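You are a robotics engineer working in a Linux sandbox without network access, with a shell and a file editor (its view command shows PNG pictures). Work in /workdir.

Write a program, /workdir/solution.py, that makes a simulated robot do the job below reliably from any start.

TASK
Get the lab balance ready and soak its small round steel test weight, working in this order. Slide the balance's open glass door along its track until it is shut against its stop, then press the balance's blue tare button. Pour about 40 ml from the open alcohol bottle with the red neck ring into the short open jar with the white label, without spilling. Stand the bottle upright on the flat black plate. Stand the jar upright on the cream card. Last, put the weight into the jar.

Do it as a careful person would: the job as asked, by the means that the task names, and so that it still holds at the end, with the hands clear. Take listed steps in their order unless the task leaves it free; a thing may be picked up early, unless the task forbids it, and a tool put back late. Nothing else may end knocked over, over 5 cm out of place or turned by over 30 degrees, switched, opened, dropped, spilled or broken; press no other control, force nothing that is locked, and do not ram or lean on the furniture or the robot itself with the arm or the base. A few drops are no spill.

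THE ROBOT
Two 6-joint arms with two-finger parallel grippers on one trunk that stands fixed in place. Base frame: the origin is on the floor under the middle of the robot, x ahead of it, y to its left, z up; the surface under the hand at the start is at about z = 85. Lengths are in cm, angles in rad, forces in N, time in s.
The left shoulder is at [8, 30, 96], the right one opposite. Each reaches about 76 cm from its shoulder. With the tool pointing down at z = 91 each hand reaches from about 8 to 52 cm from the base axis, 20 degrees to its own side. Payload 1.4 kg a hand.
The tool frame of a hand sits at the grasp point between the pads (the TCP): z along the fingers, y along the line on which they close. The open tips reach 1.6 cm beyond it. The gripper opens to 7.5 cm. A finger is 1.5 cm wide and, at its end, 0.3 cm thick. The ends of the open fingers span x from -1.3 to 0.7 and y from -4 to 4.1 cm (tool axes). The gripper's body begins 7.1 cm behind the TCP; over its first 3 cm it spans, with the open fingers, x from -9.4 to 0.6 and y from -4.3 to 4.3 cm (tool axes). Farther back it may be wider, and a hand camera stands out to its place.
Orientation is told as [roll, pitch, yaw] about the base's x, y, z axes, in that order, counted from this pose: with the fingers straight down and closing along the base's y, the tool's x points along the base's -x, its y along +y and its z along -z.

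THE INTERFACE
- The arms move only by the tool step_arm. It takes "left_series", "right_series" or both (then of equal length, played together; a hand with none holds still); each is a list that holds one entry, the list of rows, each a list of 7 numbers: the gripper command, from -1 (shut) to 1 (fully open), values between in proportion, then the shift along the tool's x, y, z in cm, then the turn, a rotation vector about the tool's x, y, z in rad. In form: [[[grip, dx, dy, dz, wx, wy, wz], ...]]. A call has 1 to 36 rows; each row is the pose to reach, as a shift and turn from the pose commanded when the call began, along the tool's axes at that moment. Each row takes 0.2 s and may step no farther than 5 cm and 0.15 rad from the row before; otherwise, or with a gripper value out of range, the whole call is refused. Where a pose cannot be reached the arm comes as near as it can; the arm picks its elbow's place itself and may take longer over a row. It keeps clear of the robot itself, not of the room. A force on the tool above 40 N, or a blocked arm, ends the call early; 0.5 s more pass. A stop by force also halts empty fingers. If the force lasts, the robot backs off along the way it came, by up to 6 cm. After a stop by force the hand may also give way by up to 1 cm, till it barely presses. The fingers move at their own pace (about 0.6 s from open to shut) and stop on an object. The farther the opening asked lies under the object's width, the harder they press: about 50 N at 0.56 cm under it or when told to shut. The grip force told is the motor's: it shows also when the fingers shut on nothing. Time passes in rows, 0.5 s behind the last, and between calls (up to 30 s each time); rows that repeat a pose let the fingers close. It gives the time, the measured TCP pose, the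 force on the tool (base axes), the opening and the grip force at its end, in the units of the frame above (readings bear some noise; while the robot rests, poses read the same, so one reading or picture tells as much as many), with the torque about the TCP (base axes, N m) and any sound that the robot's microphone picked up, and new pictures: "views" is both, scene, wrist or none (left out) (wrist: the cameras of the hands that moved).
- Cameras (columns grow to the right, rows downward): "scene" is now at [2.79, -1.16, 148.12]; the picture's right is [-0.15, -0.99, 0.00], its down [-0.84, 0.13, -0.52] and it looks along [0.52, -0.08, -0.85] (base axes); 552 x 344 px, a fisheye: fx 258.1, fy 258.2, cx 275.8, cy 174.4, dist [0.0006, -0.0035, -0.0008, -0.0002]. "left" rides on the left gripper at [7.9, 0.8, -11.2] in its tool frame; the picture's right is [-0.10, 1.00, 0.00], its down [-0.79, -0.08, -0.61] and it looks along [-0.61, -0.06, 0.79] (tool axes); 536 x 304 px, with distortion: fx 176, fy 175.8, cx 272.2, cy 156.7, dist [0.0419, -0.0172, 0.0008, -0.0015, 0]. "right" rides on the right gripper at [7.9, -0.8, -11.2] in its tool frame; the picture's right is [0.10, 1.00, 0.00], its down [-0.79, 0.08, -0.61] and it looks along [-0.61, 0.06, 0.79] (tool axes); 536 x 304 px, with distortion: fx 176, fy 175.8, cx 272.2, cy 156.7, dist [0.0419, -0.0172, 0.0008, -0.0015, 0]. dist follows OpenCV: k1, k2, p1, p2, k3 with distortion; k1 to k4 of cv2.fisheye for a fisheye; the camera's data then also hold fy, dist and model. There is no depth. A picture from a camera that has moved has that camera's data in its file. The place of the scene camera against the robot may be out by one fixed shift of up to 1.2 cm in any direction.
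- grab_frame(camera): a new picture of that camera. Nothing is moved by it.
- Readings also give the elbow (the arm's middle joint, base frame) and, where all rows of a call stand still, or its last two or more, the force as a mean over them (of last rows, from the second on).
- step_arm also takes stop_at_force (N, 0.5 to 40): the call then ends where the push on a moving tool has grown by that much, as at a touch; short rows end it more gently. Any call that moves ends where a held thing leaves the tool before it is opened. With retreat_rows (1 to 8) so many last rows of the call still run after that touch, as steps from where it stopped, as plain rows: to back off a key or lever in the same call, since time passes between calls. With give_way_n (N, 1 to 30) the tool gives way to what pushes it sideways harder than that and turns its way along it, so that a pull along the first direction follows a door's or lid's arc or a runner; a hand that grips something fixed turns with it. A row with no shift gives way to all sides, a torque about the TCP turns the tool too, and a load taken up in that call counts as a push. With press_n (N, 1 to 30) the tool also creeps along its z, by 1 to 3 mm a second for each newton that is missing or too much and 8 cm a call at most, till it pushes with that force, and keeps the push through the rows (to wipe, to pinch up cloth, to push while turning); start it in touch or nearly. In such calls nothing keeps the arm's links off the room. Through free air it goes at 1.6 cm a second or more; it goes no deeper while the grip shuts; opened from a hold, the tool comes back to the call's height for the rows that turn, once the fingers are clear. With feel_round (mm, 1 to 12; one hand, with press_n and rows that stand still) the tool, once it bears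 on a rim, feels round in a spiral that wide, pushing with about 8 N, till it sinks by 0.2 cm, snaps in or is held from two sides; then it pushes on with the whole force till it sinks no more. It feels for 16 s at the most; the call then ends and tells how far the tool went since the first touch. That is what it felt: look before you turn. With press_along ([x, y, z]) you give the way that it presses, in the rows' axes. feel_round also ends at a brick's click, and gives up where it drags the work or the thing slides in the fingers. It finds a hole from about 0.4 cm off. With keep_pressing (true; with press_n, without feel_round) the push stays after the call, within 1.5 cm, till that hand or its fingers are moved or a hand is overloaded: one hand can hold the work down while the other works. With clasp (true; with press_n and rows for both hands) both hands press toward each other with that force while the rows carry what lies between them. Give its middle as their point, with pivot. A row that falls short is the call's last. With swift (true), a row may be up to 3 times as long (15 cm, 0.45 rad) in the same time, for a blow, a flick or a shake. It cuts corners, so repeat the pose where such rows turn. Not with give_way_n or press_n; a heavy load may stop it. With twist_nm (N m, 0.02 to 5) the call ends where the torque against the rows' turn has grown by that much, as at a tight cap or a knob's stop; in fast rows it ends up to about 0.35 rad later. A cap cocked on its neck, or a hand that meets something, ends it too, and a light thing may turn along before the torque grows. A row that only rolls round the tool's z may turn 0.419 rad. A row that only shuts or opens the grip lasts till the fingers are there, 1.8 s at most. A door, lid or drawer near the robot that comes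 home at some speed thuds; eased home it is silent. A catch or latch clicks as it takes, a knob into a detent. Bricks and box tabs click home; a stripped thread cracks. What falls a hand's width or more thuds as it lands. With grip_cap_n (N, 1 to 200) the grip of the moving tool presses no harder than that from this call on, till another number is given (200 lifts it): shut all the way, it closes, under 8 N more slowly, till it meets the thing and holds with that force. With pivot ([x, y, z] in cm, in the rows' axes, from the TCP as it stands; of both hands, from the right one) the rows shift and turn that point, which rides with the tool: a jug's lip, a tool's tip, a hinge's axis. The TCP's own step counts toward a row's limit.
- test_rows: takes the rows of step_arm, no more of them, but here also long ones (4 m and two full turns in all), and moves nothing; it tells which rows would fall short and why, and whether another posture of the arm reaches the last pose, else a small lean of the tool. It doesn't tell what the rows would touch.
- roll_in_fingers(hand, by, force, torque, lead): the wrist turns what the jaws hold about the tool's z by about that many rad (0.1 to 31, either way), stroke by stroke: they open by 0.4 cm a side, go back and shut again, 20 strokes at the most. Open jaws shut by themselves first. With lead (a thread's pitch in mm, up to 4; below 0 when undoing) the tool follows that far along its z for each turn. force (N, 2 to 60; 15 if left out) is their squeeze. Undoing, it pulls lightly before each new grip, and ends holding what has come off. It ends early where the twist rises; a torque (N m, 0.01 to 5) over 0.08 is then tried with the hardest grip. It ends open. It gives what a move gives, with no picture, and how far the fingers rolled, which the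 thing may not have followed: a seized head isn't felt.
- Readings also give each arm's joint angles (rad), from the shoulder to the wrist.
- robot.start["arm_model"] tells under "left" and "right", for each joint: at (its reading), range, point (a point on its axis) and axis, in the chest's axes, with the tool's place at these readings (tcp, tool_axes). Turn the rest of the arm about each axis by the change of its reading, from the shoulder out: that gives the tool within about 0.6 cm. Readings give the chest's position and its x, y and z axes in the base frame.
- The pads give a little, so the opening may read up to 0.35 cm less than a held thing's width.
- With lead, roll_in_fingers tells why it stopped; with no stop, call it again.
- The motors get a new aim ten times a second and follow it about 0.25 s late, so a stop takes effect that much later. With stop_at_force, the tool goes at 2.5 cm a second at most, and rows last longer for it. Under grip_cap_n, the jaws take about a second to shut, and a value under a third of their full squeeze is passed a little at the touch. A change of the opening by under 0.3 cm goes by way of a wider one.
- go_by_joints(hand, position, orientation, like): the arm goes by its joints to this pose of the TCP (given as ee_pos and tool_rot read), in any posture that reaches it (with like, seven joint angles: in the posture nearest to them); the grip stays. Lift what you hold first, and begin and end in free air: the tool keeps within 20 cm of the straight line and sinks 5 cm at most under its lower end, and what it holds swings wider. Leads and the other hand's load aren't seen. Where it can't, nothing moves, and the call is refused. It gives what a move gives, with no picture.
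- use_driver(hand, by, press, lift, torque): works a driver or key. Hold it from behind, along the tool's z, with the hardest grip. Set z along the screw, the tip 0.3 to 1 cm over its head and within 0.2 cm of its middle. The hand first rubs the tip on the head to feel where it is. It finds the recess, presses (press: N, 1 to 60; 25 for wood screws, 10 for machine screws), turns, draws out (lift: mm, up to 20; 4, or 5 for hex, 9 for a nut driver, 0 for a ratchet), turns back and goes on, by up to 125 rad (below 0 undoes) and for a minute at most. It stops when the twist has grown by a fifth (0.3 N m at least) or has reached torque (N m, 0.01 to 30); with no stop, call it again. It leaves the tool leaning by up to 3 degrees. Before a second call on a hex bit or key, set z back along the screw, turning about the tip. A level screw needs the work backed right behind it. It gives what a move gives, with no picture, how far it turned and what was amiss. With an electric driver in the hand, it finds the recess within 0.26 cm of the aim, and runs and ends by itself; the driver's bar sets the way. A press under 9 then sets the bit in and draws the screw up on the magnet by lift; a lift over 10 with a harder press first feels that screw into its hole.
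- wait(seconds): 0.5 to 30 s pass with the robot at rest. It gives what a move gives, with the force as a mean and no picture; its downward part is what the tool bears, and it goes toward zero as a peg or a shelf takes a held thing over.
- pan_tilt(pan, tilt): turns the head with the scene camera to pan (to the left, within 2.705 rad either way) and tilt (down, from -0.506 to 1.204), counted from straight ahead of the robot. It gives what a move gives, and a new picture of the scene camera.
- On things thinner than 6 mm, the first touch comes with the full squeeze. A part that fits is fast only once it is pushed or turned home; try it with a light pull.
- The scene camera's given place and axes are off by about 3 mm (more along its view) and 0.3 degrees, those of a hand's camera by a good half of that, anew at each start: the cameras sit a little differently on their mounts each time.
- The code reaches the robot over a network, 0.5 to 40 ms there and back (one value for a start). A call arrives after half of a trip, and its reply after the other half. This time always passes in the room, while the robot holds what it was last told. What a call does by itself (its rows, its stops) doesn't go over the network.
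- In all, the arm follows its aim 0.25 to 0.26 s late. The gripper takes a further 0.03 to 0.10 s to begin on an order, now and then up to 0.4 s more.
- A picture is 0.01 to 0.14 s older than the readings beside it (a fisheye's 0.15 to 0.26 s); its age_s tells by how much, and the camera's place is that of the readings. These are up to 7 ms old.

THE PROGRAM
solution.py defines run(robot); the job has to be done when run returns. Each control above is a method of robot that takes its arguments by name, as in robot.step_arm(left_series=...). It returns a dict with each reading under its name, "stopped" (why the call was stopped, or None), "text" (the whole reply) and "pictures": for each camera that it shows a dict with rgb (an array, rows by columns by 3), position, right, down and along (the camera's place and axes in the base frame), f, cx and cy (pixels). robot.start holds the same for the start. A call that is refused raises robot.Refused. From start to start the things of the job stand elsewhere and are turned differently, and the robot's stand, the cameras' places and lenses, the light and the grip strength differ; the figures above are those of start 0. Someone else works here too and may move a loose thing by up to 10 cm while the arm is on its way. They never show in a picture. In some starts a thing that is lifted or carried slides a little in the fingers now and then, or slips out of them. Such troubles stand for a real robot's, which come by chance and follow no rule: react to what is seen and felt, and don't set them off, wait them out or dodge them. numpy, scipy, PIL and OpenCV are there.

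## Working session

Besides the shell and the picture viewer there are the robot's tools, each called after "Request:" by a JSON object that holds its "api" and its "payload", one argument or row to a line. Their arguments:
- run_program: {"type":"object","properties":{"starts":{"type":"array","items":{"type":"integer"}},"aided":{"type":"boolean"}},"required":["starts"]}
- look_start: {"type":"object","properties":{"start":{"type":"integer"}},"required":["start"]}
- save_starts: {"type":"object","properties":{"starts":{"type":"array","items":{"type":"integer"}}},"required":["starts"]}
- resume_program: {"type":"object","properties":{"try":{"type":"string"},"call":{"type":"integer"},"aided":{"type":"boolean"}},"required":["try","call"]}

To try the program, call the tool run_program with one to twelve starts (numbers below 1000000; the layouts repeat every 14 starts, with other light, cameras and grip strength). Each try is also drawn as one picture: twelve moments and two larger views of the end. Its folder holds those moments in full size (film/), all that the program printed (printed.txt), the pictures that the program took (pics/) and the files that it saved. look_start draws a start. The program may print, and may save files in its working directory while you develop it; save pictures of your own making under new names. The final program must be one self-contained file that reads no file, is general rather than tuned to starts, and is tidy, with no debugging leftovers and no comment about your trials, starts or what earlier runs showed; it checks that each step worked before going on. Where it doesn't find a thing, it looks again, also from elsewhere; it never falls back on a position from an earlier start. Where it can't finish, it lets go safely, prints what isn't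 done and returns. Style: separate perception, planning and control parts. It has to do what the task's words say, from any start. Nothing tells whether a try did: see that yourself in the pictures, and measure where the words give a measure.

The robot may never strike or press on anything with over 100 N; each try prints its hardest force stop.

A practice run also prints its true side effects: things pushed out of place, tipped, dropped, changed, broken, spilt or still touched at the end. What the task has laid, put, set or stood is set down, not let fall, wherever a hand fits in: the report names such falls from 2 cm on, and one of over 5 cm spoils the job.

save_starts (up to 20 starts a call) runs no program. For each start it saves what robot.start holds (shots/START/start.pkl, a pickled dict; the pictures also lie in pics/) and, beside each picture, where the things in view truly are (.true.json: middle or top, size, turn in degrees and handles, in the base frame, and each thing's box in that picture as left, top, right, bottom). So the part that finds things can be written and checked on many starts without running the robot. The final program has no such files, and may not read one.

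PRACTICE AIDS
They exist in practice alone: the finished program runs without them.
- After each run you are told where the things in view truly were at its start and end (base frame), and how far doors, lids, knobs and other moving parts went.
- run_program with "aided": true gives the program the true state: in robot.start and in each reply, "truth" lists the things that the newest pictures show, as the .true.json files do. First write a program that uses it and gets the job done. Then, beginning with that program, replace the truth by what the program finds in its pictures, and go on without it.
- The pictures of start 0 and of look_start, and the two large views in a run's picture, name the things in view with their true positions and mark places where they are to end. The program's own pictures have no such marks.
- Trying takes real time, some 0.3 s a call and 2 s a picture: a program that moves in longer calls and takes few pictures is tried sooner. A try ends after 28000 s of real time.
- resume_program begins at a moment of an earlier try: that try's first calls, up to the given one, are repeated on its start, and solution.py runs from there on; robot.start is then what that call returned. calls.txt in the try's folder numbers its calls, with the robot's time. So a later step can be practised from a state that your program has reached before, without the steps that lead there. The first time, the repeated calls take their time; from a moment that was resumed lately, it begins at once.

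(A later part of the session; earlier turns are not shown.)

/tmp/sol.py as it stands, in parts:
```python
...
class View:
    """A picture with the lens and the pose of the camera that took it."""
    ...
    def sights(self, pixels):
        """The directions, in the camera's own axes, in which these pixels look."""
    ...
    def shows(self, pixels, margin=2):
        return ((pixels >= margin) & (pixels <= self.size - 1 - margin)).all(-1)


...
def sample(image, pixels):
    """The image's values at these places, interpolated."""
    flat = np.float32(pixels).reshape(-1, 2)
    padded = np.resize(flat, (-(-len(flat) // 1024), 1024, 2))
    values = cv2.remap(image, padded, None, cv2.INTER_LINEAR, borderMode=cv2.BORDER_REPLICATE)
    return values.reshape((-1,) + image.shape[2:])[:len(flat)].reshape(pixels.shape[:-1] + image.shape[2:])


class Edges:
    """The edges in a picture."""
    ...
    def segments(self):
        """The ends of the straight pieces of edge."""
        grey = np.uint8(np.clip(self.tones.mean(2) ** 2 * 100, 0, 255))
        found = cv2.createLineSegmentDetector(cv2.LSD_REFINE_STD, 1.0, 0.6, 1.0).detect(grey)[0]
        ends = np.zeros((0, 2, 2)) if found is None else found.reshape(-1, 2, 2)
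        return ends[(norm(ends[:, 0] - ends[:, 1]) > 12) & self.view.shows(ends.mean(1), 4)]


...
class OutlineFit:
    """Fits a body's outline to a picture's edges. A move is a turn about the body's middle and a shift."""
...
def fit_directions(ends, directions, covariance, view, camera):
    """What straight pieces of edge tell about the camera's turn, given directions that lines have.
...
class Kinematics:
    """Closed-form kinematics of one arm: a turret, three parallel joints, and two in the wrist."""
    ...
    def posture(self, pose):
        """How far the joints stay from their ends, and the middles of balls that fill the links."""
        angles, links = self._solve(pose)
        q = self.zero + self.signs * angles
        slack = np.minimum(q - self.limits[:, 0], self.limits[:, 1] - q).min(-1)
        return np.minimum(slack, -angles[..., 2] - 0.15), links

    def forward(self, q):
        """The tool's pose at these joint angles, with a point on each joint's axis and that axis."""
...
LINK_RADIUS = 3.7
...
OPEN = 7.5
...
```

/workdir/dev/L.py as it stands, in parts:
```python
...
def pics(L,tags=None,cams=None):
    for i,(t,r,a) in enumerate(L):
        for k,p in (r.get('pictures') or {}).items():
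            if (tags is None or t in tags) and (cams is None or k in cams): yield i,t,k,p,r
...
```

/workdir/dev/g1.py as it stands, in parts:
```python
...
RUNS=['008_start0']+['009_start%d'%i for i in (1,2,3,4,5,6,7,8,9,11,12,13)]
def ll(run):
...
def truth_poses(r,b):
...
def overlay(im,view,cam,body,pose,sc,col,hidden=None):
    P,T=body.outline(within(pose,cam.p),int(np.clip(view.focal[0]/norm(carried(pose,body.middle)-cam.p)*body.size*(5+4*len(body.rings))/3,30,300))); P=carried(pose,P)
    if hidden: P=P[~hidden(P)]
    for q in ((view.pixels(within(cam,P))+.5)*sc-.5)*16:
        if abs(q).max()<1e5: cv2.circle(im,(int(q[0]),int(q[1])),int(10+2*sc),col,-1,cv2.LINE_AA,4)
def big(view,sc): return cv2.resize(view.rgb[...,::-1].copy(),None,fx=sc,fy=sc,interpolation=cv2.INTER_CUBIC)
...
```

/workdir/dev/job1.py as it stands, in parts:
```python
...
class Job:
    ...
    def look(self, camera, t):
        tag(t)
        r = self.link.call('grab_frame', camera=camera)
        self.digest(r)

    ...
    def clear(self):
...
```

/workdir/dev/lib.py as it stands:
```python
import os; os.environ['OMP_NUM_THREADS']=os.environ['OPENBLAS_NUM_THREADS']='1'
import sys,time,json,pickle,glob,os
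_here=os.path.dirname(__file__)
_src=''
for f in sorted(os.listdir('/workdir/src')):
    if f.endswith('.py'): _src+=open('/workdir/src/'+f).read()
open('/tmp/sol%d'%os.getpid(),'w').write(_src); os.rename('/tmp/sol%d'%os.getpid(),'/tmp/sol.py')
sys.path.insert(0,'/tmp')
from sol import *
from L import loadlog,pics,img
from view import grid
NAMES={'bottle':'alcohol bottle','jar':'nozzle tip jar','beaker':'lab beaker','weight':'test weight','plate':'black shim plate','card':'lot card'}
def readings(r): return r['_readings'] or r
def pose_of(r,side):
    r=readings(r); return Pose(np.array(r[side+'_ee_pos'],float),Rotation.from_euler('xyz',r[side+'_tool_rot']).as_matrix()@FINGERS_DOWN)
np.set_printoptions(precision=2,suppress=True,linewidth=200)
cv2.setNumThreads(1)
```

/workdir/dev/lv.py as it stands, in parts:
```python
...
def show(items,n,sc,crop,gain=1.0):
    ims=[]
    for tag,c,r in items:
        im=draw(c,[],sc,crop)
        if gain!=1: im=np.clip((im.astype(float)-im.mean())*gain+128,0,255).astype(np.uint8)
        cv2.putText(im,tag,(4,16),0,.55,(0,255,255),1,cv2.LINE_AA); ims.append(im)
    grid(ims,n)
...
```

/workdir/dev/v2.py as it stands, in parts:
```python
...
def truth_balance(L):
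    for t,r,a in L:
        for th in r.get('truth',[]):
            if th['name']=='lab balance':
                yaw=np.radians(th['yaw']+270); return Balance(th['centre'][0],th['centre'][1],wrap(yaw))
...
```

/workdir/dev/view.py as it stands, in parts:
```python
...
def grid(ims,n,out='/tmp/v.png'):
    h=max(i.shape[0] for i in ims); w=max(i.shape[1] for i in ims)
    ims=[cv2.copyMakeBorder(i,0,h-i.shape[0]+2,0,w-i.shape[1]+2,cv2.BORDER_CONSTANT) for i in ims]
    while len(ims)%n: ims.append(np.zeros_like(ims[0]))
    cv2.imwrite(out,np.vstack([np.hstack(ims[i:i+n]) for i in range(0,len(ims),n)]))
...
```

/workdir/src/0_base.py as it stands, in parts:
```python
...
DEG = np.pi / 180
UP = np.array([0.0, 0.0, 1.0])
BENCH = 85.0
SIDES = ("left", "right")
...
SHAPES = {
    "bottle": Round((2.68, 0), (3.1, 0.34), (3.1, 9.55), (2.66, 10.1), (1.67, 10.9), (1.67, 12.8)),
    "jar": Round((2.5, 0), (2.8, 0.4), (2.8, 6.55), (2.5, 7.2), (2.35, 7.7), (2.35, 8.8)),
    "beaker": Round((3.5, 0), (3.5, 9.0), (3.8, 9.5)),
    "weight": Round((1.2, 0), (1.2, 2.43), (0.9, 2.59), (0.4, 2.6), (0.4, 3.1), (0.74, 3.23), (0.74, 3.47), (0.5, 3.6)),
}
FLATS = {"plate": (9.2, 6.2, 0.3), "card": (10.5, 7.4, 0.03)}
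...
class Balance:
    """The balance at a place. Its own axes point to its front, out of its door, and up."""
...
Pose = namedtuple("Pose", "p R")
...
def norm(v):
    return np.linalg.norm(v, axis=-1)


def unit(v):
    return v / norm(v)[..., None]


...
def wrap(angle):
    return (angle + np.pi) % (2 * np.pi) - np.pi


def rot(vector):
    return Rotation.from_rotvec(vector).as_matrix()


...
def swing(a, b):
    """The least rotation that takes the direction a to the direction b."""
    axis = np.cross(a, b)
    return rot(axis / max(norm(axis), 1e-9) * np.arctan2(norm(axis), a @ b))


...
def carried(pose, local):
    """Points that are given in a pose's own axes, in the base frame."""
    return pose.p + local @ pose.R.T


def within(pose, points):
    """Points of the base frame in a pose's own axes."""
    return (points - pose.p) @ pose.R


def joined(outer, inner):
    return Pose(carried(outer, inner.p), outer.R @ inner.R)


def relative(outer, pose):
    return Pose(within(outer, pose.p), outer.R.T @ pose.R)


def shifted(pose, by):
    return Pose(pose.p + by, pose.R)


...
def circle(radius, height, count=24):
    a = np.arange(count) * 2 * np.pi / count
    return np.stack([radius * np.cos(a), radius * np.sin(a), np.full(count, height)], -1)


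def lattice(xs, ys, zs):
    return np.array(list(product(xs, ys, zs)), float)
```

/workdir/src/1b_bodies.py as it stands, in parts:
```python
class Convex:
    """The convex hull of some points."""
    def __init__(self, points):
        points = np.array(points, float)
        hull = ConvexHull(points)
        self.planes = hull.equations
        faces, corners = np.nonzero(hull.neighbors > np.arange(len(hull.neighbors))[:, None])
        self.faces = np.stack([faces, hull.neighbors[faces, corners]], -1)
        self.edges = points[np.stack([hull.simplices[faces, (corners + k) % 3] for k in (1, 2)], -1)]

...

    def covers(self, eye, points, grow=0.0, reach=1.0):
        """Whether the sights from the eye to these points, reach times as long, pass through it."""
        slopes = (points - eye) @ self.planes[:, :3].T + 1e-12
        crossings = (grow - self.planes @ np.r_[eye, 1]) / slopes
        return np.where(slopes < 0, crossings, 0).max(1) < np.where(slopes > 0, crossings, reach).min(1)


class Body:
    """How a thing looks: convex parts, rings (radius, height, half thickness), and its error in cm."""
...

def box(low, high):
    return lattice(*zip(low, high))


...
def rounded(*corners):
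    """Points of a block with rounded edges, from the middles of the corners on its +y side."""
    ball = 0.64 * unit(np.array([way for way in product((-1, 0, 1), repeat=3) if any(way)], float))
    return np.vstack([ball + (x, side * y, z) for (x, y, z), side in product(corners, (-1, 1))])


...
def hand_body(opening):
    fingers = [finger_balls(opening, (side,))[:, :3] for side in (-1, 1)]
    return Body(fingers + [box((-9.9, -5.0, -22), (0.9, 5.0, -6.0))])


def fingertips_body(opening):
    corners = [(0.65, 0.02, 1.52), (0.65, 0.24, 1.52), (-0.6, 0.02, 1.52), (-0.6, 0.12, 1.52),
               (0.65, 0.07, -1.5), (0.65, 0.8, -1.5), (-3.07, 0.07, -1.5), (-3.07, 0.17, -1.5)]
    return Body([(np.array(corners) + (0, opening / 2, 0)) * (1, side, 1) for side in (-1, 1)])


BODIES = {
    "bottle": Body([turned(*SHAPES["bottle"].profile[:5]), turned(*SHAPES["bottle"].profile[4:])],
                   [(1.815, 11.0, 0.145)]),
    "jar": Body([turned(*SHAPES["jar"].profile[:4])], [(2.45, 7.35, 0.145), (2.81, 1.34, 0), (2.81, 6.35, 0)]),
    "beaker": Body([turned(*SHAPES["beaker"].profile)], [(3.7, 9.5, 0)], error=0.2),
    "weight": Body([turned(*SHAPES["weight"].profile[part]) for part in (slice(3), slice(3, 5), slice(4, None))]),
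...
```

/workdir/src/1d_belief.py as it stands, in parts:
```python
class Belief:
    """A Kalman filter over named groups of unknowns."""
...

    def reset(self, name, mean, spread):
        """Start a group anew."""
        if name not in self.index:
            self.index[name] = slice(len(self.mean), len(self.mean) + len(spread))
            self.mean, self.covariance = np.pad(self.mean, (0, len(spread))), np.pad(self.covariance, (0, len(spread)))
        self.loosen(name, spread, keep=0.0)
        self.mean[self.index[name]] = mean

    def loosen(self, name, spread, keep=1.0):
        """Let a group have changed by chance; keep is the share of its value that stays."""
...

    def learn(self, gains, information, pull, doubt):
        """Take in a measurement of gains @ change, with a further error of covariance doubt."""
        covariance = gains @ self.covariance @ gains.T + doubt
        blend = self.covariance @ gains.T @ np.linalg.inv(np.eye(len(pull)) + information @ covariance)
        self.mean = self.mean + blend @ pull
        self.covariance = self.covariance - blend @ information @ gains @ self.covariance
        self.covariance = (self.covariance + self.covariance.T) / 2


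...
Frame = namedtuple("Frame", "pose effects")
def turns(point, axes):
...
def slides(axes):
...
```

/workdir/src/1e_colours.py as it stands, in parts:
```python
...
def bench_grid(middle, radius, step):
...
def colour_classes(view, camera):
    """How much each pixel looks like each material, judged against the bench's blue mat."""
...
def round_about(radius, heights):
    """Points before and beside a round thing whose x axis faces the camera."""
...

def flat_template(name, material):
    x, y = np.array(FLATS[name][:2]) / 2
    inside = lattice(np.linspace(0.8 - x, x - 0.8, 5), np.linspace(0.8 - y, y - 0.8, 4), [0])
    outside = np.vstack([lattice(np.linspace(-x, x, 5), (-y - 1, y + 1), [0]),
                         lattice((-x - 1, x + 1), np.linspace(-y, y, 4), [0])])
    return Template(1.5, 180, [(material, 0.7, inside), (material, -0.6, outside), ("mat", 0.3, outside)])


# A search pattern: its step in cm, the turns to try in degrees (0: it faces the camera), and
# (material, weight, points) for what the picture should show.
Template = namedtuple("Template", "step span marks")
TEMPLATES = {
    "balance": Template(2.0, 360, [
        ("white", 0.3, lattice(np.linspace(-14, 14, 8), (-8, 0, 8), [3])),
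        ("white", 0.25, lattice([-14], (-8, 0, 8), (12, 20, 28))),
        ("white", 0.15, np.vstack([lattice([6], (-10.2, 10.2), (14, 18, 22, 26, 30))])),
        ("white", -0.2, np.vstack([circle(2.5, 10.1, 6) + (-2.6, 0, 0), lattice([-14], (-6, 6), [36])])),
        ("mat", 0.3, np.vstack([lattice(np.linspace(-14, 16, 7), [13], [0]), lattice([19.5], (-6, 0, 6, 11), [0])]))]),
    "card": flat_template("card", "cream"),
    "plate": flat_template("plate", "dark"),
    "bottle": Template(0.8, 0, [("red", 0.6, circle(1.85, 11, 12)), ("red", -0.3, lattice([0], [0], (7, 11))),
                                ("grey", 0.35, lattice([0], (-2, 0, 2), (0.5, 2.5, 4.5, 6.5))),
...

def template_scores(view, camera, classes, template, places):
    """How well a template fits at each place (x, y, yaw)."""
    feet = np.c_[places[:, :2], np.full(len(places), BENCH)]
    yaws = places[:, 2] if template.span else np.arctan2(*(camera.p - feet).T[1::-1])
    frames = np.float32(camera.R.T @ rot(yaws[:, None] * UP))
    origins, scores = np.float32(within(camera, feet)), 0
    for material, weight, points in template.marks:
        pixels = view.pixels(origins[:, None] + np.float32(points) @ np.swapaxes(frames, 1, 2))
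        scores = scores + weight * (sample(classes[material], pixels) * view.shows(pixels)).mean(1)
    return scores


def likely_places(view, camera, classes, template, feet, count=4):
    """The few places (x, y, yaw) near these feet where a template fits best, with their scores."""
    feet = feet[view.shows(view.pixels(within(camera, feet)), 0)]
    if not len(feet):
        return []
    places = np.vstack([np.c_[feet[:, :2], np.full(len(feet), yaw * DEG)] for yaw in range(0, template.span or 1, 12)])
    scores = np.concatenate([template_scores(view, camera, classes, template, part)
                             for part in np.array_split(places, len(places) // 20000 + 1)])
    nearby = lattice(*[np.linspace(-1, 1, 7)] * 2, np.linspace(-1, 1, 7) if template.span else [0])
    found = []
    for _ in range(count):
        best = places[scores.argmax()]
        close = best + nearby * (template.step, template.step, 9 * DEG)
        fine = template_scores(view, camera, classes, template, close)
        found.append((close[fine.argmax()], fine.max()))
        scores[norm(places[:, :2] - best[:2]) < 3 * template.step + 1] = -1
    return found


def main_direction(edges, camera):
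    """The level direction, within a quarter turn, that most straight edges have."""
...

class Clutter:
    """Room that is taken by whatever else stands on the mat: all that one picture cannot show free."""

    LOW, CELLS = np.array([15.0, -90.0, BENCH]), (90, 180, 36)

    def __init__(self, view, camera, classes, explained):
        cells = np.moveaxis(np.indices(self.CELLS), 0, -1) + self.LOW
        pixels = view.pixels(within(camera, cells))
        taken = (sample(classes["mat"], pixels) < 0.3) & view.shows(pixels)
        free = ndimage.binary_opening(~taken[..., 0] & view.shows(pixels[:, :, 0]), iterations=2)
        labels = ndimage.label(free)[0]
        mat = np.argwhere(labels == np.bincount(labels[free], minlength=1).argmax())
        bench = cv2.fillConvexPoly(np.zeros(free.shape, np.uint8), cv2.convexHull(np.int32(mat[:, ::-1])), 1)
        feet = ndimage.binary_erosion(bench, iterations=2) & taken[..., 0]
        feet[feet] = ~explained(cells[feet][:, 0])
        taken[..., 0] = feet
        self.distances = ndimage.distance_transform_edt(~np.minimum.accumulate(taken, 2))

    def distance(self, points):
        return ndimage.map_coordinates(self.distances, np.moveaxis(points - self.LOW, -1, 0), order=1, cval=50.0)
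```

```bash
cd /workdir; python3 - <<'E'
s=open('/workdir/src/1b_bodies.py').read()
s=s.replace('''        self.planes = hull.equations
''','''        self.corners, self.planes = points[hull.vertices], hull.equations
''')
s=s.replace('''    def covers(self, eye, points, grow=0.0, reach=1.0):''','''    def holds(self, points, grow=0.0):
        return (points @ self.planes[:, :3].T + self.planes[:, 3]).max(-1) < grow

    def covers(self, eye, points, grow=0.0, reach=1.0):''')
s=s.replace('''def fingertips_body(''','''def forearm_body(links):
    return Body([np.vstack([ball + (LINK_RADIUS + 1) * BALL for ball in links[:-1]])])


def fingertips_body(''')
s=s.replace('''    ball = 0.64 * unit(np.array([way for way in product((-1, 0, 1), repeat=3) if any(way)], float))
    return np.vstack([ball +''','''    return np.vstack([0.64 * BALL +''')
s=s.replace('''def box(low''','''BALL = unit(np.array([way for way in product((-1, 0, 1), repeat=3) if any(way)], float))


def box(low''')
s=s.replace("[box((-9.9, -5.0, -22), (0.9, 5.0, -6.0))]","[box((-9.9, -4.6, -22), (0.9, 4.6, -6.0))]")
s+='''# The least share of its outline that must lie on edges for a thing to count as seen.
LEAST_QUALITY = {"balance": 0.45, "button": 0.62, "knob": 0.5, "card": 0.62, "plate": 0.6, "bottle": 0.43,
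                 "jar": 0.42, "beaker": 0.42, "weight": 0.56, "fingers": 0.7}
'''
open('/workdir/src/1b_bodies.py','w').write(s)

s=open('/workdir/src/1e_colours.py').read()
s=s.replace('''    return Template(1.5, 180, [(material, 0.7, inside), (material, -0.6, outside), ("mat", 0.3, outside)])''','''    return Template(1.5, 180, least, [(material, 0.7, inside), (material, -0.6, outside), ("clear", 0.3, outside)])''')
s=s.replace("def flat_template(name, material):","def flat_template(name, material, least):")
s=s.replace('''# A search pattern: its step in cm, the turns to try in degrees (0: it faces the camera), and
# (material, weight, points) for what the picture should show.
Template = namedtuple("Template", "step span marks")''','''# A search pattern: its step in cm, the turns to try in degrees (0: it faces the camera), the least
# score of a find, and (material, weight, points) for what the picture should show.
Template = namedtuple("Template", "step span least marks")''')
s=s.replace('Template(2.0, 360, [','Template(2.0, 360, 0.75, [').replace('"card", "cream")','"card", "cream", 0.65)').replace('"plate", "dark")','"plate", "dark", 0.8)')
a=s.index('    "bottle": Template('); b=s.index('def template_scores')
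s=s[:a]+'''    "bottle": Template(0.8, 0, 0.75, [
        ("red", 0.6, circle(1.85, 11, 12)), ("red", -0.3, lattice([0], [0], (7, 11))),
        ("grey", 0.35, lattice([0], (-2, 0, 2), (0.5, 2.5, 4.5, 6.5))), ("clear", 0.2, round_about(4.2, (0, 2, 4)))]),
    "jar": Template(0.8, 0, 0.85, [
        ("white", 0.35, circle(2.45, 7.35, 12)), ("grey", 0.4, lattice([0.8], (-2, 0, 2), (0, 1.5, 3))),
        ("clear", 0.4, round_about(3.9, (0, 2, 4, 6))), ("red", -0.3, circle(1.85, 11, 12))]),
    "beaker": Template(0.8, 0, 0.6, [
        ("glint", 0.5, circle(3.7, 9.5, 16)), ("glint", 0.4, circle(3.2, 0.2, 12)),
        ("mat", 0.2, lattice([0], (-2, 0, 2), (5, 9.5))), ("clear", 0.2, round_about(4.8, (0, 3, 6)))]),
    "weight": Template(0.5, 0, 0.8, [
        ("steel", 0.6, lattice([0], (-0.6, 0, 0.6), (0.3, 1.2, 2.1))),
        ("clear", 0.5, np.vstack([round_about(2.5, (0, 2, 4)), [(-2, 0, 4.5)]])),
        ("steel", -0.4, np.vstack([round_about(2.5, (0, 2, 4)), [(-2, 0, 4.5)]]))]),
}


'''+s[b:]
s=s.replace("feet, count=4):","feet, count=6):")
a=s.index('class Clutter:')
s=s[:a]+'''def mat_corners(view, camera, classes):
    """Points round the largest stretch of mat that a picture shows."""
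    cells = np.moveaxis(np.indices(Clutter.CELLS[:2] + (1,)), 0, -1)[:, :, 0] + Clutter.LOW
    pixels = view.pixels(within(camera, cells))
    mat = ndimage.binary_opening((sample(classes["mat"], pixels) > 0.5) & view.shows(pixels), iterations=2)
    labels = ndimage.label(mat)[0]
    points = cells[labels == np.bincount(labels[mat], minlength=1).argmax()]
    return np.vstack([points - 5 * UP, points + 5 * UP])


class Clutter:
    """The room taken by whatever else stands on the mat: all that one picture cannot show to be free."""

    LOW, CELLS = np.array([10.0, -100.0, BENCH]), (100, 200, 36)

    def __init__(self, view, camera, classes, bench):
        cells = np.moveaxis(np.indices(self.CELLS), 0, -1) + self.LOW
        pixels = view.pixels(within(camera, cells))
        taken = (sample(classes["mat"], pixels) < 0.2) & view.shows(pixels)
        taken[..., 0] &= (sample(classes["clear"], pixels[:, :, 0]) < 0.2) & bench.holds(cells[:, :, 0], -2)
        self.distances = ndimage.distance_transform_edt(~np.minimum.accumulate(taken, 2))

    def distance(self, points):
        return ndimage.map_coordinates(self.distances, np.moveaxis(points - self.LOW, -1, 0), order=1, cval=50.0)
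'''
open('/workdir/src/1e_colours.py','w').write(s)
E
cat > src/1f_scene.py <<'E'


def spreads(turn, shift):
    return np.r_[np.full(3, turn * DEG), np.full(3, shift)]


def adjusted(belief, frame, name):
    """A frame moved by a small unknown turn and shift along its own axes."""
    change, (p, R) = belief[name], frame.pose
    return Frame(joined(frame.pose, Pose(change[3:], rot(change[:3]))),
                 frame.effects + [(name, np.vstack([turns(p, R.T), slides(R.T)]))])


class TrueArm:
    """Where an arm truly is: its readings, with what the belief holds of their errors."""

    OFFSETS = np.array([0.4, 0.35, 0.15, 2.3, 1.9, 2.4]) * DEG
    SAG = np.array([0, 0.95, 1.4, 1.5, 8.5, 0]) * 1e-2 * DEG
    HAND_MIDDLE = np.array([-3.0, 0.0, -12.0])
    DRIFT = spreads(0.12, 0.12)

    def __init__(self, belief, side, kinematics, reading):
        self.belief, self.side, self.kinematics = belief, side, kinematics
        self.reading, self.opening = reading, OPEN
        belief.reset((side, "base"), 0, spreads(0.55, 1.0))
        belief.reset((side, "offsets"), 0, self.OFFSETS)
        belief.reset((side, "drift"), 0, self.DRIFT)
        belief.reset((side, "mount"), 0, spreads(0.17, 0.17))
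        # The readings are calibrated to give the tool's place, though not its turn, in the first posture.
        tool = self.tool()
        gains = belief.motions(tool.effects, tool.pose.p)[3:]
        belief.learn(gains, np.eye(3) / 0.5 ** 2, (reading.p - tool.pose.p) / 0.5 ** 2, 0)

    def note(self, reading, opening):
        """Take in new readings; the farther the arm has moved, the less is known of their error."""
        keep = np.exp(-norm(self.kinematics.joints(reading) - self.kinematics.joints(self.reading)) / 0.3)
        self.belief.loosen((self.side, "drift"), self.DRIFT * np.sqrt(1 - keep ** 2), keep)
        self.reading, self.opening = reading, opening

    def tool(self, reading=None):
        """The frame of the tool when the readings give this pose."""
        reading, kinematics = reading or self.reading, self.kinematics
        joints = kinematics.joints(reading)
        plain, points, axes = kinematics.forward(joints)
        sag = self.SAG * (np.cross(axes, carried(plain, self.HAND_MIDDLE) - points) @ -UP)
        bent, points, axes = kinematics.forward(joints + sag + self.belief[self.side, "offsets"])
        base = adjusted(self.belief, Frame(Pose(kinematics.base, np.eye(3)), []), (self.side, "base"))
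        pose = joined(base.pose, shifted(joined(bent, relative(plain, reading)), -kinematics.base))
        frame = Frame(pose, base.effects + [((self.side, "offsets"), turns(points, axes))])
        return adjusted(self.belief, frame, (self.side, "drift"))

    def reading_for(self, pose):
        """What the readings give when the tool truly has this pose."""
        reading = pose
        for _ in range(3):
            reading = joined(reading, relative(self.tool(reading).pose, pose))
        return reading

    def camera(self, view):
        tool = self.tool()
        frame = Frame(joined(tool.pose, relative(self.reading, view.pose)), tool.effects)
        return adjusted(self.belief, frame, (self.side, "mount"))

    def bodies(self):
        pose = self.tool().pose
        return [(hand_body(self.opening), pose), (forearm_body(self.kinematics.posture(pose)[1]), STANDING)]


STANDING = Pose(np.zeros(3), np.eye(3))
LYING = Pose(np.array([-1.5, 0.0, SHAPES["weight"].radius]), rot([0, np.pi / 2, 0]))
Held = namedtuple("Held", "side name pose")


class Look:
    """One picture, from the camera named source; seen tells of each thing whether it was in its place."""

    def __init__(self, source, picture):
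        self.source, self.view = source, View(picture)
        self.edges, self.seen = Edges(self.view), {}


class Scene:
    """Estimates from the pictures where the things, the hands and the cameras truly are."""

    def __init__(self, kinematics, readings):
        self.belief = Belief()
        self.belief.reset("head", 0, spreads(0.35, 0.6))
        self.arms = {side: TrueArm(self.belief, side, kinematics[side], readings[side]) for side in SIDES}
        self.rests = {}
        self.held = self.bench = self.clutter = None

    def camera(self, look):
        if look.source in SIDES:
            return self.arms[look.source].camera(look.view)
        return adjusted(self.belief, Frame(look.view.pose, []), "head")

    def thing(self, name):
        if self.held and name == self.held.name:
            tool = adjusted(self.belief, self.arms[self.held.side].tool(), "held")
            return Frame(joined(tool.pose, self.held.pose), tool.effects)
        owner = "balance" if name in ("button", "knob") else name
        x, y, yaw = self.belief[owner]
        pose = Pose(np.array([x, y, BENCH]), rot(UP * yaw))
        effects = [(owner, np.vstack([slides(np.eye(3)[:2]), turns(pose.p, UP[None])]))]
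        if name == "knob":
            pose = shifted(pose, -self.belief["gap"] * pose.R[:, 0])
            effects.append(("gap", slides(-pose.R.T[:1])))
        return Frame(joined(pose, self.rests[owner]), effects)

    def expect(self, name, place, spread, rest=STANDING):
        """Believe a thing to be at place (x, y, yaw), resting on the bench in this way."""
        self.belief.reset(name, place, (spread, spread, 5 * DEG))
        self.rests[name] = rest

    def take(self, side, name):
        """The thing is now between the pads, which have centred it."""
        tool, thing = self.arms[side].tool().pose, relative(self.arms[side].tool().pose, self.thing(name).pose)
        square = swing(thing.R[:, 2], unit(thing.R[:, 2] * (1, 0, 1)))
        self.held = Held(side, name, Pose(square @ thing.p * (1, 0, 1), square @ thing.R))
        self.belief.reset("held", 0, (0.4 * DEG, 0.6 * DEG, 0.4 * DEG, 0.25, 0.05, 0.25))

    def release(self, spread, rest=STANDING):
        """The held thing is now on the bench, about below where it was held."""
        name, pose = self.held.name, self.thing(self.held.name).pose
        self.held = None
        self.expect(name, (*pose.p[:2], 0), spread, rest)

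    def _solids(self, but):
        """The arms and the things that can hide another."""
        names = {"balance", "bottle", "jar", "weight"} & set(self.rests) - {but}
        return ([(BODIES[name], self.thing(name).pose) for name in names]
                + [body for arm in self.arms.values() for body in arm.bodies()])

    def _orient(self, look):
        """Learn the camera's turn from upright lines and from those along the bench and the balance."""
        camera, ends = self.camera(look), look.edges.segments()
        far = camera.pose.p + 150 * look.view.sights(ends.mean(1)) @ camera.pose.R.T
        others = [(BODIES[name], self.thing(name).pose) for name in FLATS if name in self.rests]
        for body, pose in self._solids("balance") + others:
            free = ~body.covers(within(pose, camera.pose.p), within(pose, far), 0.5)
            ends, far = ends[free], far[free]
        if len(ends) >= 8:
            gains = np.vstack([self.belief.gains(camera.effects)[:3], self.belief.gains([("room", [[1.0]])]),
                               self.belief.gains([("balance", UP[:, None])])])
            doubt = np.eye(5) * (0.15 * DEG) ** 2
            directions = [self.belief["room"][0], self.belief["balance"][2]]
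            evidence = fit_directions(ends, directions, self.belief.about(gains) + doubt, look.view, camera.pose)
            self.belief.learn(gains, *evidence, doubt)

    def _match(self, look, name, loose=0):
        """Fit a thing near its believed place, loosened by these spreads; also gives a way to learn from it."""
        camera = self.camera(look)
        if name == "fingers":
            arm = self.arms[look.source]
            thing, body = arm.tool(), fingertips_body(arm.opening)
        else:
            thing, body = self.thing(name), BODIES[name]
        solids = self._solids("balance" if name in ("button", "knob") else name)

        def hidden(points):
            if name == "fingers":
                return within(thing.pose, points)[:, 2] < -1.3
            return np.any([solid.covers(within(pose, camera.pose.p), within(pose, points), 0.15)
                           for solid, pose in solids], 0)

        fit = OutlineFit(look.edges, camera.pose, body, thing.pose, hidden)
        gains = self.belief.motions(thing.effects, fit.middle) - self.belief.motions(camera.effects, fit.middle)
        doubt = np.diag(spreads(0.1 + body.error / body.size / DEG, body.error + 0.3 / fit.scale) ** 2)
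        match = fit.match(self.belief.about(gains) + doubt + np.diag(np.zeros(6) + np.square(loose)))
        return match, lambda: self.belief.learn(gains, match.information, match.pull, doubt)

    def _sight(self, look, name):
        """Whether a thing is in its place (None if too little of it would show), learning from it if so."""
        match, learn = self._match(look, name)
        seen = match.quality > LEAST_QUALITY[name]
        if seen and match.shown > 0.25:
            learn()
            return True
        return False if match.shown > 0.55 else None

    def _sight_held(self, look):
        """Like _sight, for the held thing, which may have slid in the fingers."""
        name, tool = self.held.name, self.arms[self.held.side].tool().pose
        before = self.thing(name).pose
        firm, learn = self._match(look, name)
        loose = self._match(look, name, spreads(4, 0.6))[0]
        if loose.quality > max(firm.quality + 0.03, LEAST_QUALITY[name]):
            middle = BODIES[name].middle
            if (norm(carried(loose.pose, middle) - carried(before, middle)) > 0.25
                    or norm(loose.pose.R[:, 2] - before.R[:, 2]) > 0.25 / BODIES[name].size):
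                self.held = self.held._replace(pose=relative(tool, loose.pose))
                self.belief.reset("held", 0, spreads(2, 0.3))
                firm, learn = self._match(look, name)
        if firm.quality > LEAST_QUALITY[name]:
            learn()
        return firm.quality > LEAST_QUALITY[name]

    def observe(self, look):
        """Learn from all that a picture shows of the things that are known."""
        holds = self.held and self.held.side == look.source
        if look.source in SIDES and not holds and self.arms[look.source].opening > 2.5:
            self._sight(look, "fingers")
        if holds:
            look.seen[self.held.name] = self._sight_held(look)
        self._orient(look)
        eye, balance = self.camera(look).pose.p, self.thing("balance").pose
        names = [name for name in self.rests if not (self.held and name == self.held.name)]
        names.sort(key=lambda name: norm(self.thing(name).pose.p - eye) + 99 * (name == "beaker"))
        if unit(within(balance, eye) - Balance.BUTTON) @ Balance.PANEL_NORMAL > 0.35:
            names.append("button")
        if within(balance, eye)[1] > Balance.KNOB_SHUT[1]:
            names.append("knob")
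        for name in names:
            if name in self.rests:
                self.belief.loosen(name, (0.02, 0.02, 0.03 * DEG))
            look.seen[name] = self._sight(look, name)

    def _materials(self, look, but):
        """The picture's colour classes, with the known things and all beside the bench counted as clear."""
        camera, view = self.camera(look).pose, look.view
        classes, known = colour_classes(view, camera), np.zeros(view.rgb.shape[:2], np.uint8)
        flats = [(BODIES[name], self.thing(name).pose) for name in FLATS if name in self.rests and name != but]
        for body, pose in self._solids(but) + flats:
            for part in body.parts:
                seen = within(camera, carried(pose, part.corners))
                if (seen[:, 2] > 1).any():
                    pixels = view.pixels(seen[seen[:, 2] > 1]).clip(-999, 999)
                    cv2.fillConvexPoly(known, cv2.convexHull(np.int32(pixels.round())), 1)
        known = cv2.dilate(known, np.ones((3, 3), np.uint8))
        rays = view.sights(np.moveaxis(np.indices(view.size), 0, -1)).swapaxes(0, 1) @ camera.R.T
        spots = camera.p + rays * ((BENCH - camera.p[2]) / np.minimum(rays[..., 2:], -0.01))
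        beside = np.zeros_like(known) if self.bench is None else ~self.bench.holds(spots)
        classes["clear"] = np.maximum(classes["mat"], np.float32(known | beside) * 0.8)
        classes["steel"] *= 1 - np.float32(known | beside) * 0.7
        return classes

    def find(self, look, name, around=None, radius=14.0):
        """Search a picture for a thing, round a point or all over the bench; True if it is there."""
        camera, template = self.camera(look).pose, TEMPLATES[name]
        feet = (bench_grid(np.array([35.0, 0, 0]), 80, template.step) if around is None
                else bench_grid(around, radius, template.step))
        feet = feet[self.bench.holds(feet, 2.5)]
        for other in set(self.rests) & {"balance", "bottle", "jar", "beaker"} - {name} if name in SHAPES else ():
            local = within(self.thing(other).pose, feet + 4 * UP)
            feet = feet[~np.any([part.holds(local, SHAPES[name].radius - 0.8) for part in BODIES[other].parts], 0)]
        candidates = likely_places(look.view, camera, self._materials(look, name), template, feet)
        belief, rests, options = self.belief.copy(), dict(self.rests), []
        postures = [(STANDING, 0)]
        if name == "weight" and look.source in SIDES:
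            postures += [(LYING, yaw * DEG) for yaw in range(0, 360, 20)]
        for (place, score), (rest, yaw) in product(candidates, postures):
            if score > template.least - 0.2 * (look.source in SIDES):
                self.expect(name, place + (0, 0, yaw), 0.4 * template.step + 0.3, rest)
                match = self._match(look, name)[0]
                if match.quality > LEAST_QUALITY[name] and match.shown > 0.4:
                    options.append((score + match.quality, place + (0, 0, yaw), rest))
        if not options:
            self.belief.restore(belief)
            self.rests = rests
            return False
        _, place, rest = max(options, key=lambda option: option[0])
        self.expect(name, place, 0.4 * template.step + 0.3, rest)
        learn = self._match(look, name)[1]
        self.belief.loosen(name, (4, 4, 10 * DEG))
        learn()
        look.seen[name] = True
        return True

    def survey(self, look):
        """Find in a picture of the head's camera what is not known yet."""
        camera = self.camera(look).pose
        corners = mat_corners(look.view, camera, colour_classes(look.view, camera))
        self.bench = Convex(corners if self.bench is None else np.vstack([corners, self.bench.corners]))
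        for name in TEMPLATES:
            if name not in self.rests:
                self.find(look, name)
        if "room" not in self.belief and "balance" in self.rests:
            self.belief.reset("room", main_direction(look.edges, camera), [1.5 * DEG])
            self.belief.reset("gap", Balance.TRACK * 0.7, [3.0])
        if "balance" in self.rests:
            self.observe(look)
            camera = self.camera(look).pose
            self.clutter = Clutter(look.view, camera, self._materials(look, None), self.bench)
E
python3 - <<'E'
s=open('/workdir/src/1d_belief.py').read()
s=s.replace('''    def learn(self''','''    def motions(self, effects, point):
        """The gains of a frame's turn and of the shift of this point on it."""
        gains = self.gains(effects)
        gains[3:] += np.cross(gains[:3].T, point).T
        return gains

    def about(self, gains):
        return gains @ self.covariance @ gains.T

    def learn(self''')
s=s.replace("covariance = gains @ self.covariance @ gains.T + doubt","covariance = self.about(gains) + doubt")
s=s.replace('''    def reset(self''','''    def copy(self):
        return dict(self.index), self.mean.copy(), self.covariance.copy()

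    def restore(self, copy):
        self.index, self.mean, self.covariance = copy

    def reset(self''')
open('/workdir/src/1d_belief.py','w').write(s)
E
cat > dev/h2.py <<'E'
from g1 import *
def newscene(L):
    s=L[0][1]; chest=np.array(s['chest position'])
    K={k:Kinematics(s['arm_model'][k],chest) for k in SIDES}
    return Scene(K,{k:pose_of(s,k) for k in SIDES})
def note(S,r):
    for k in SIDES: S.arms[k].note(pose_of(r,k),readings(r)[k+'_opening'])
if __name__=='__main__':
  ims=[]
  for run in RUNS[int(sys.argv[1])::2]:
    L=ll(run); b=truth_balance(L); S=newscene(L); T={}
    for i,t,k,p,r in pics(L,['start','survey0','survey']): T.update(truth_poses(r,b))
    t0=time.time()
    for j in (2,1) if run.endswith('13') else (2,):
        i,t,k,p,r=list(pics(L,['survey']))[j]; note(S,r); look=Look(k,p); S.survey(look)
    err=lambda:' '.join('%s %s'%(n[:3],('%.1f'%norm(S.thing(n).pose.p-T[n].p) if n in T else '?') if n in S.rests else 'MISS') for n in TEMPLATES)
    print(run[9:],err(),'gap %.1f yaw %.2f'%(S.belief['gap'][0],wrap(S.belief['balance'][2]-b.yaw)/DEG),[n for n,x in look.seen.items() if not x],'%.0fs'%(time.time()-t0))
    im=big(look.view,1.2); cam=S.camera(look).pose
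    for n in S.rests: overlay(im,look.view,cam,BODIES[n],S.thing(n).pose,1.2,(0,255,0))
    h=(S.clutter.distances==0).sum(2); 
    for c in np.argwhere(h>0):
        q=look.view.pixels(within(cam,np.r_[c,0]+Clutter.LOW))*1.2; cv2.circle(im,(int(q[0]),int(q[1])),1,(255-min(255,int(h[tuple(c)])*25),0,255),-1)
    ims.append(im[60:350])
    for i,t,k,p,r in pics(L,['knob6','knob3','button4','bottle near'],SIDES):
        note(S,r); look=Look(k,p); t0=time.time()
        if t=='button4': S.belief.reset('gap',0.2,[.4])
        S.observe(look)
    print('     ',err(),{n:x for n,x in look.seen.items() if x is not None},'%.1fs'%(time.time()-t0),S.belief[k,'offsets']/DEG)
  if sys.argv[1]=='0': grid(ims,3)
E
cd dev; python3 h2.py 0 > /tmp/a.txt 2>&1 & cd /workdir/dev; python3 h2.py 1; wait; cat /tmp/a.txt
```

```text
Traceback (most recent call last):
  File "/workdir/dev/h2.py", line 17, in <module>
    print(run[9:],err(),'gap %.1f yaw %.2f'%(S.belief['gap'][0],wrap(S.belief['balance'][2]-b.yaw)/DEG),[n for n,x in look.seen.items() if not x],'%.0fs'%(time.time()-t0))
                                             ~~~~~~~~^^^^^^^
  File "/tmp/sol.py", line 525, in __getitem__
    return self.mean[self.index[name]]
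                     ~~~~~~~~~~^^^^^^
KeyError: 'gap'Traceback (most recent call last):
  File "/workdir/dev/h2.py", line 17, in <module>
    print(run[9:],err(),'gap %.1f yaw %.2f'%(S.belief['gap'][0],wrap(S.belief['balance'][2]-b.yaw)/DEG),[n for n,x in look.seen.items() if not x],'%.0fs'%(time.time()-t0))
                                             ~~~~~~~~^^^^^^^
  File "/tmp/sol.py", line 525, in __getitem__
    return self.mean[self.index[name]]
                     ~~~~~~~~~~^^^^^^
KeyError: 'gap'
```

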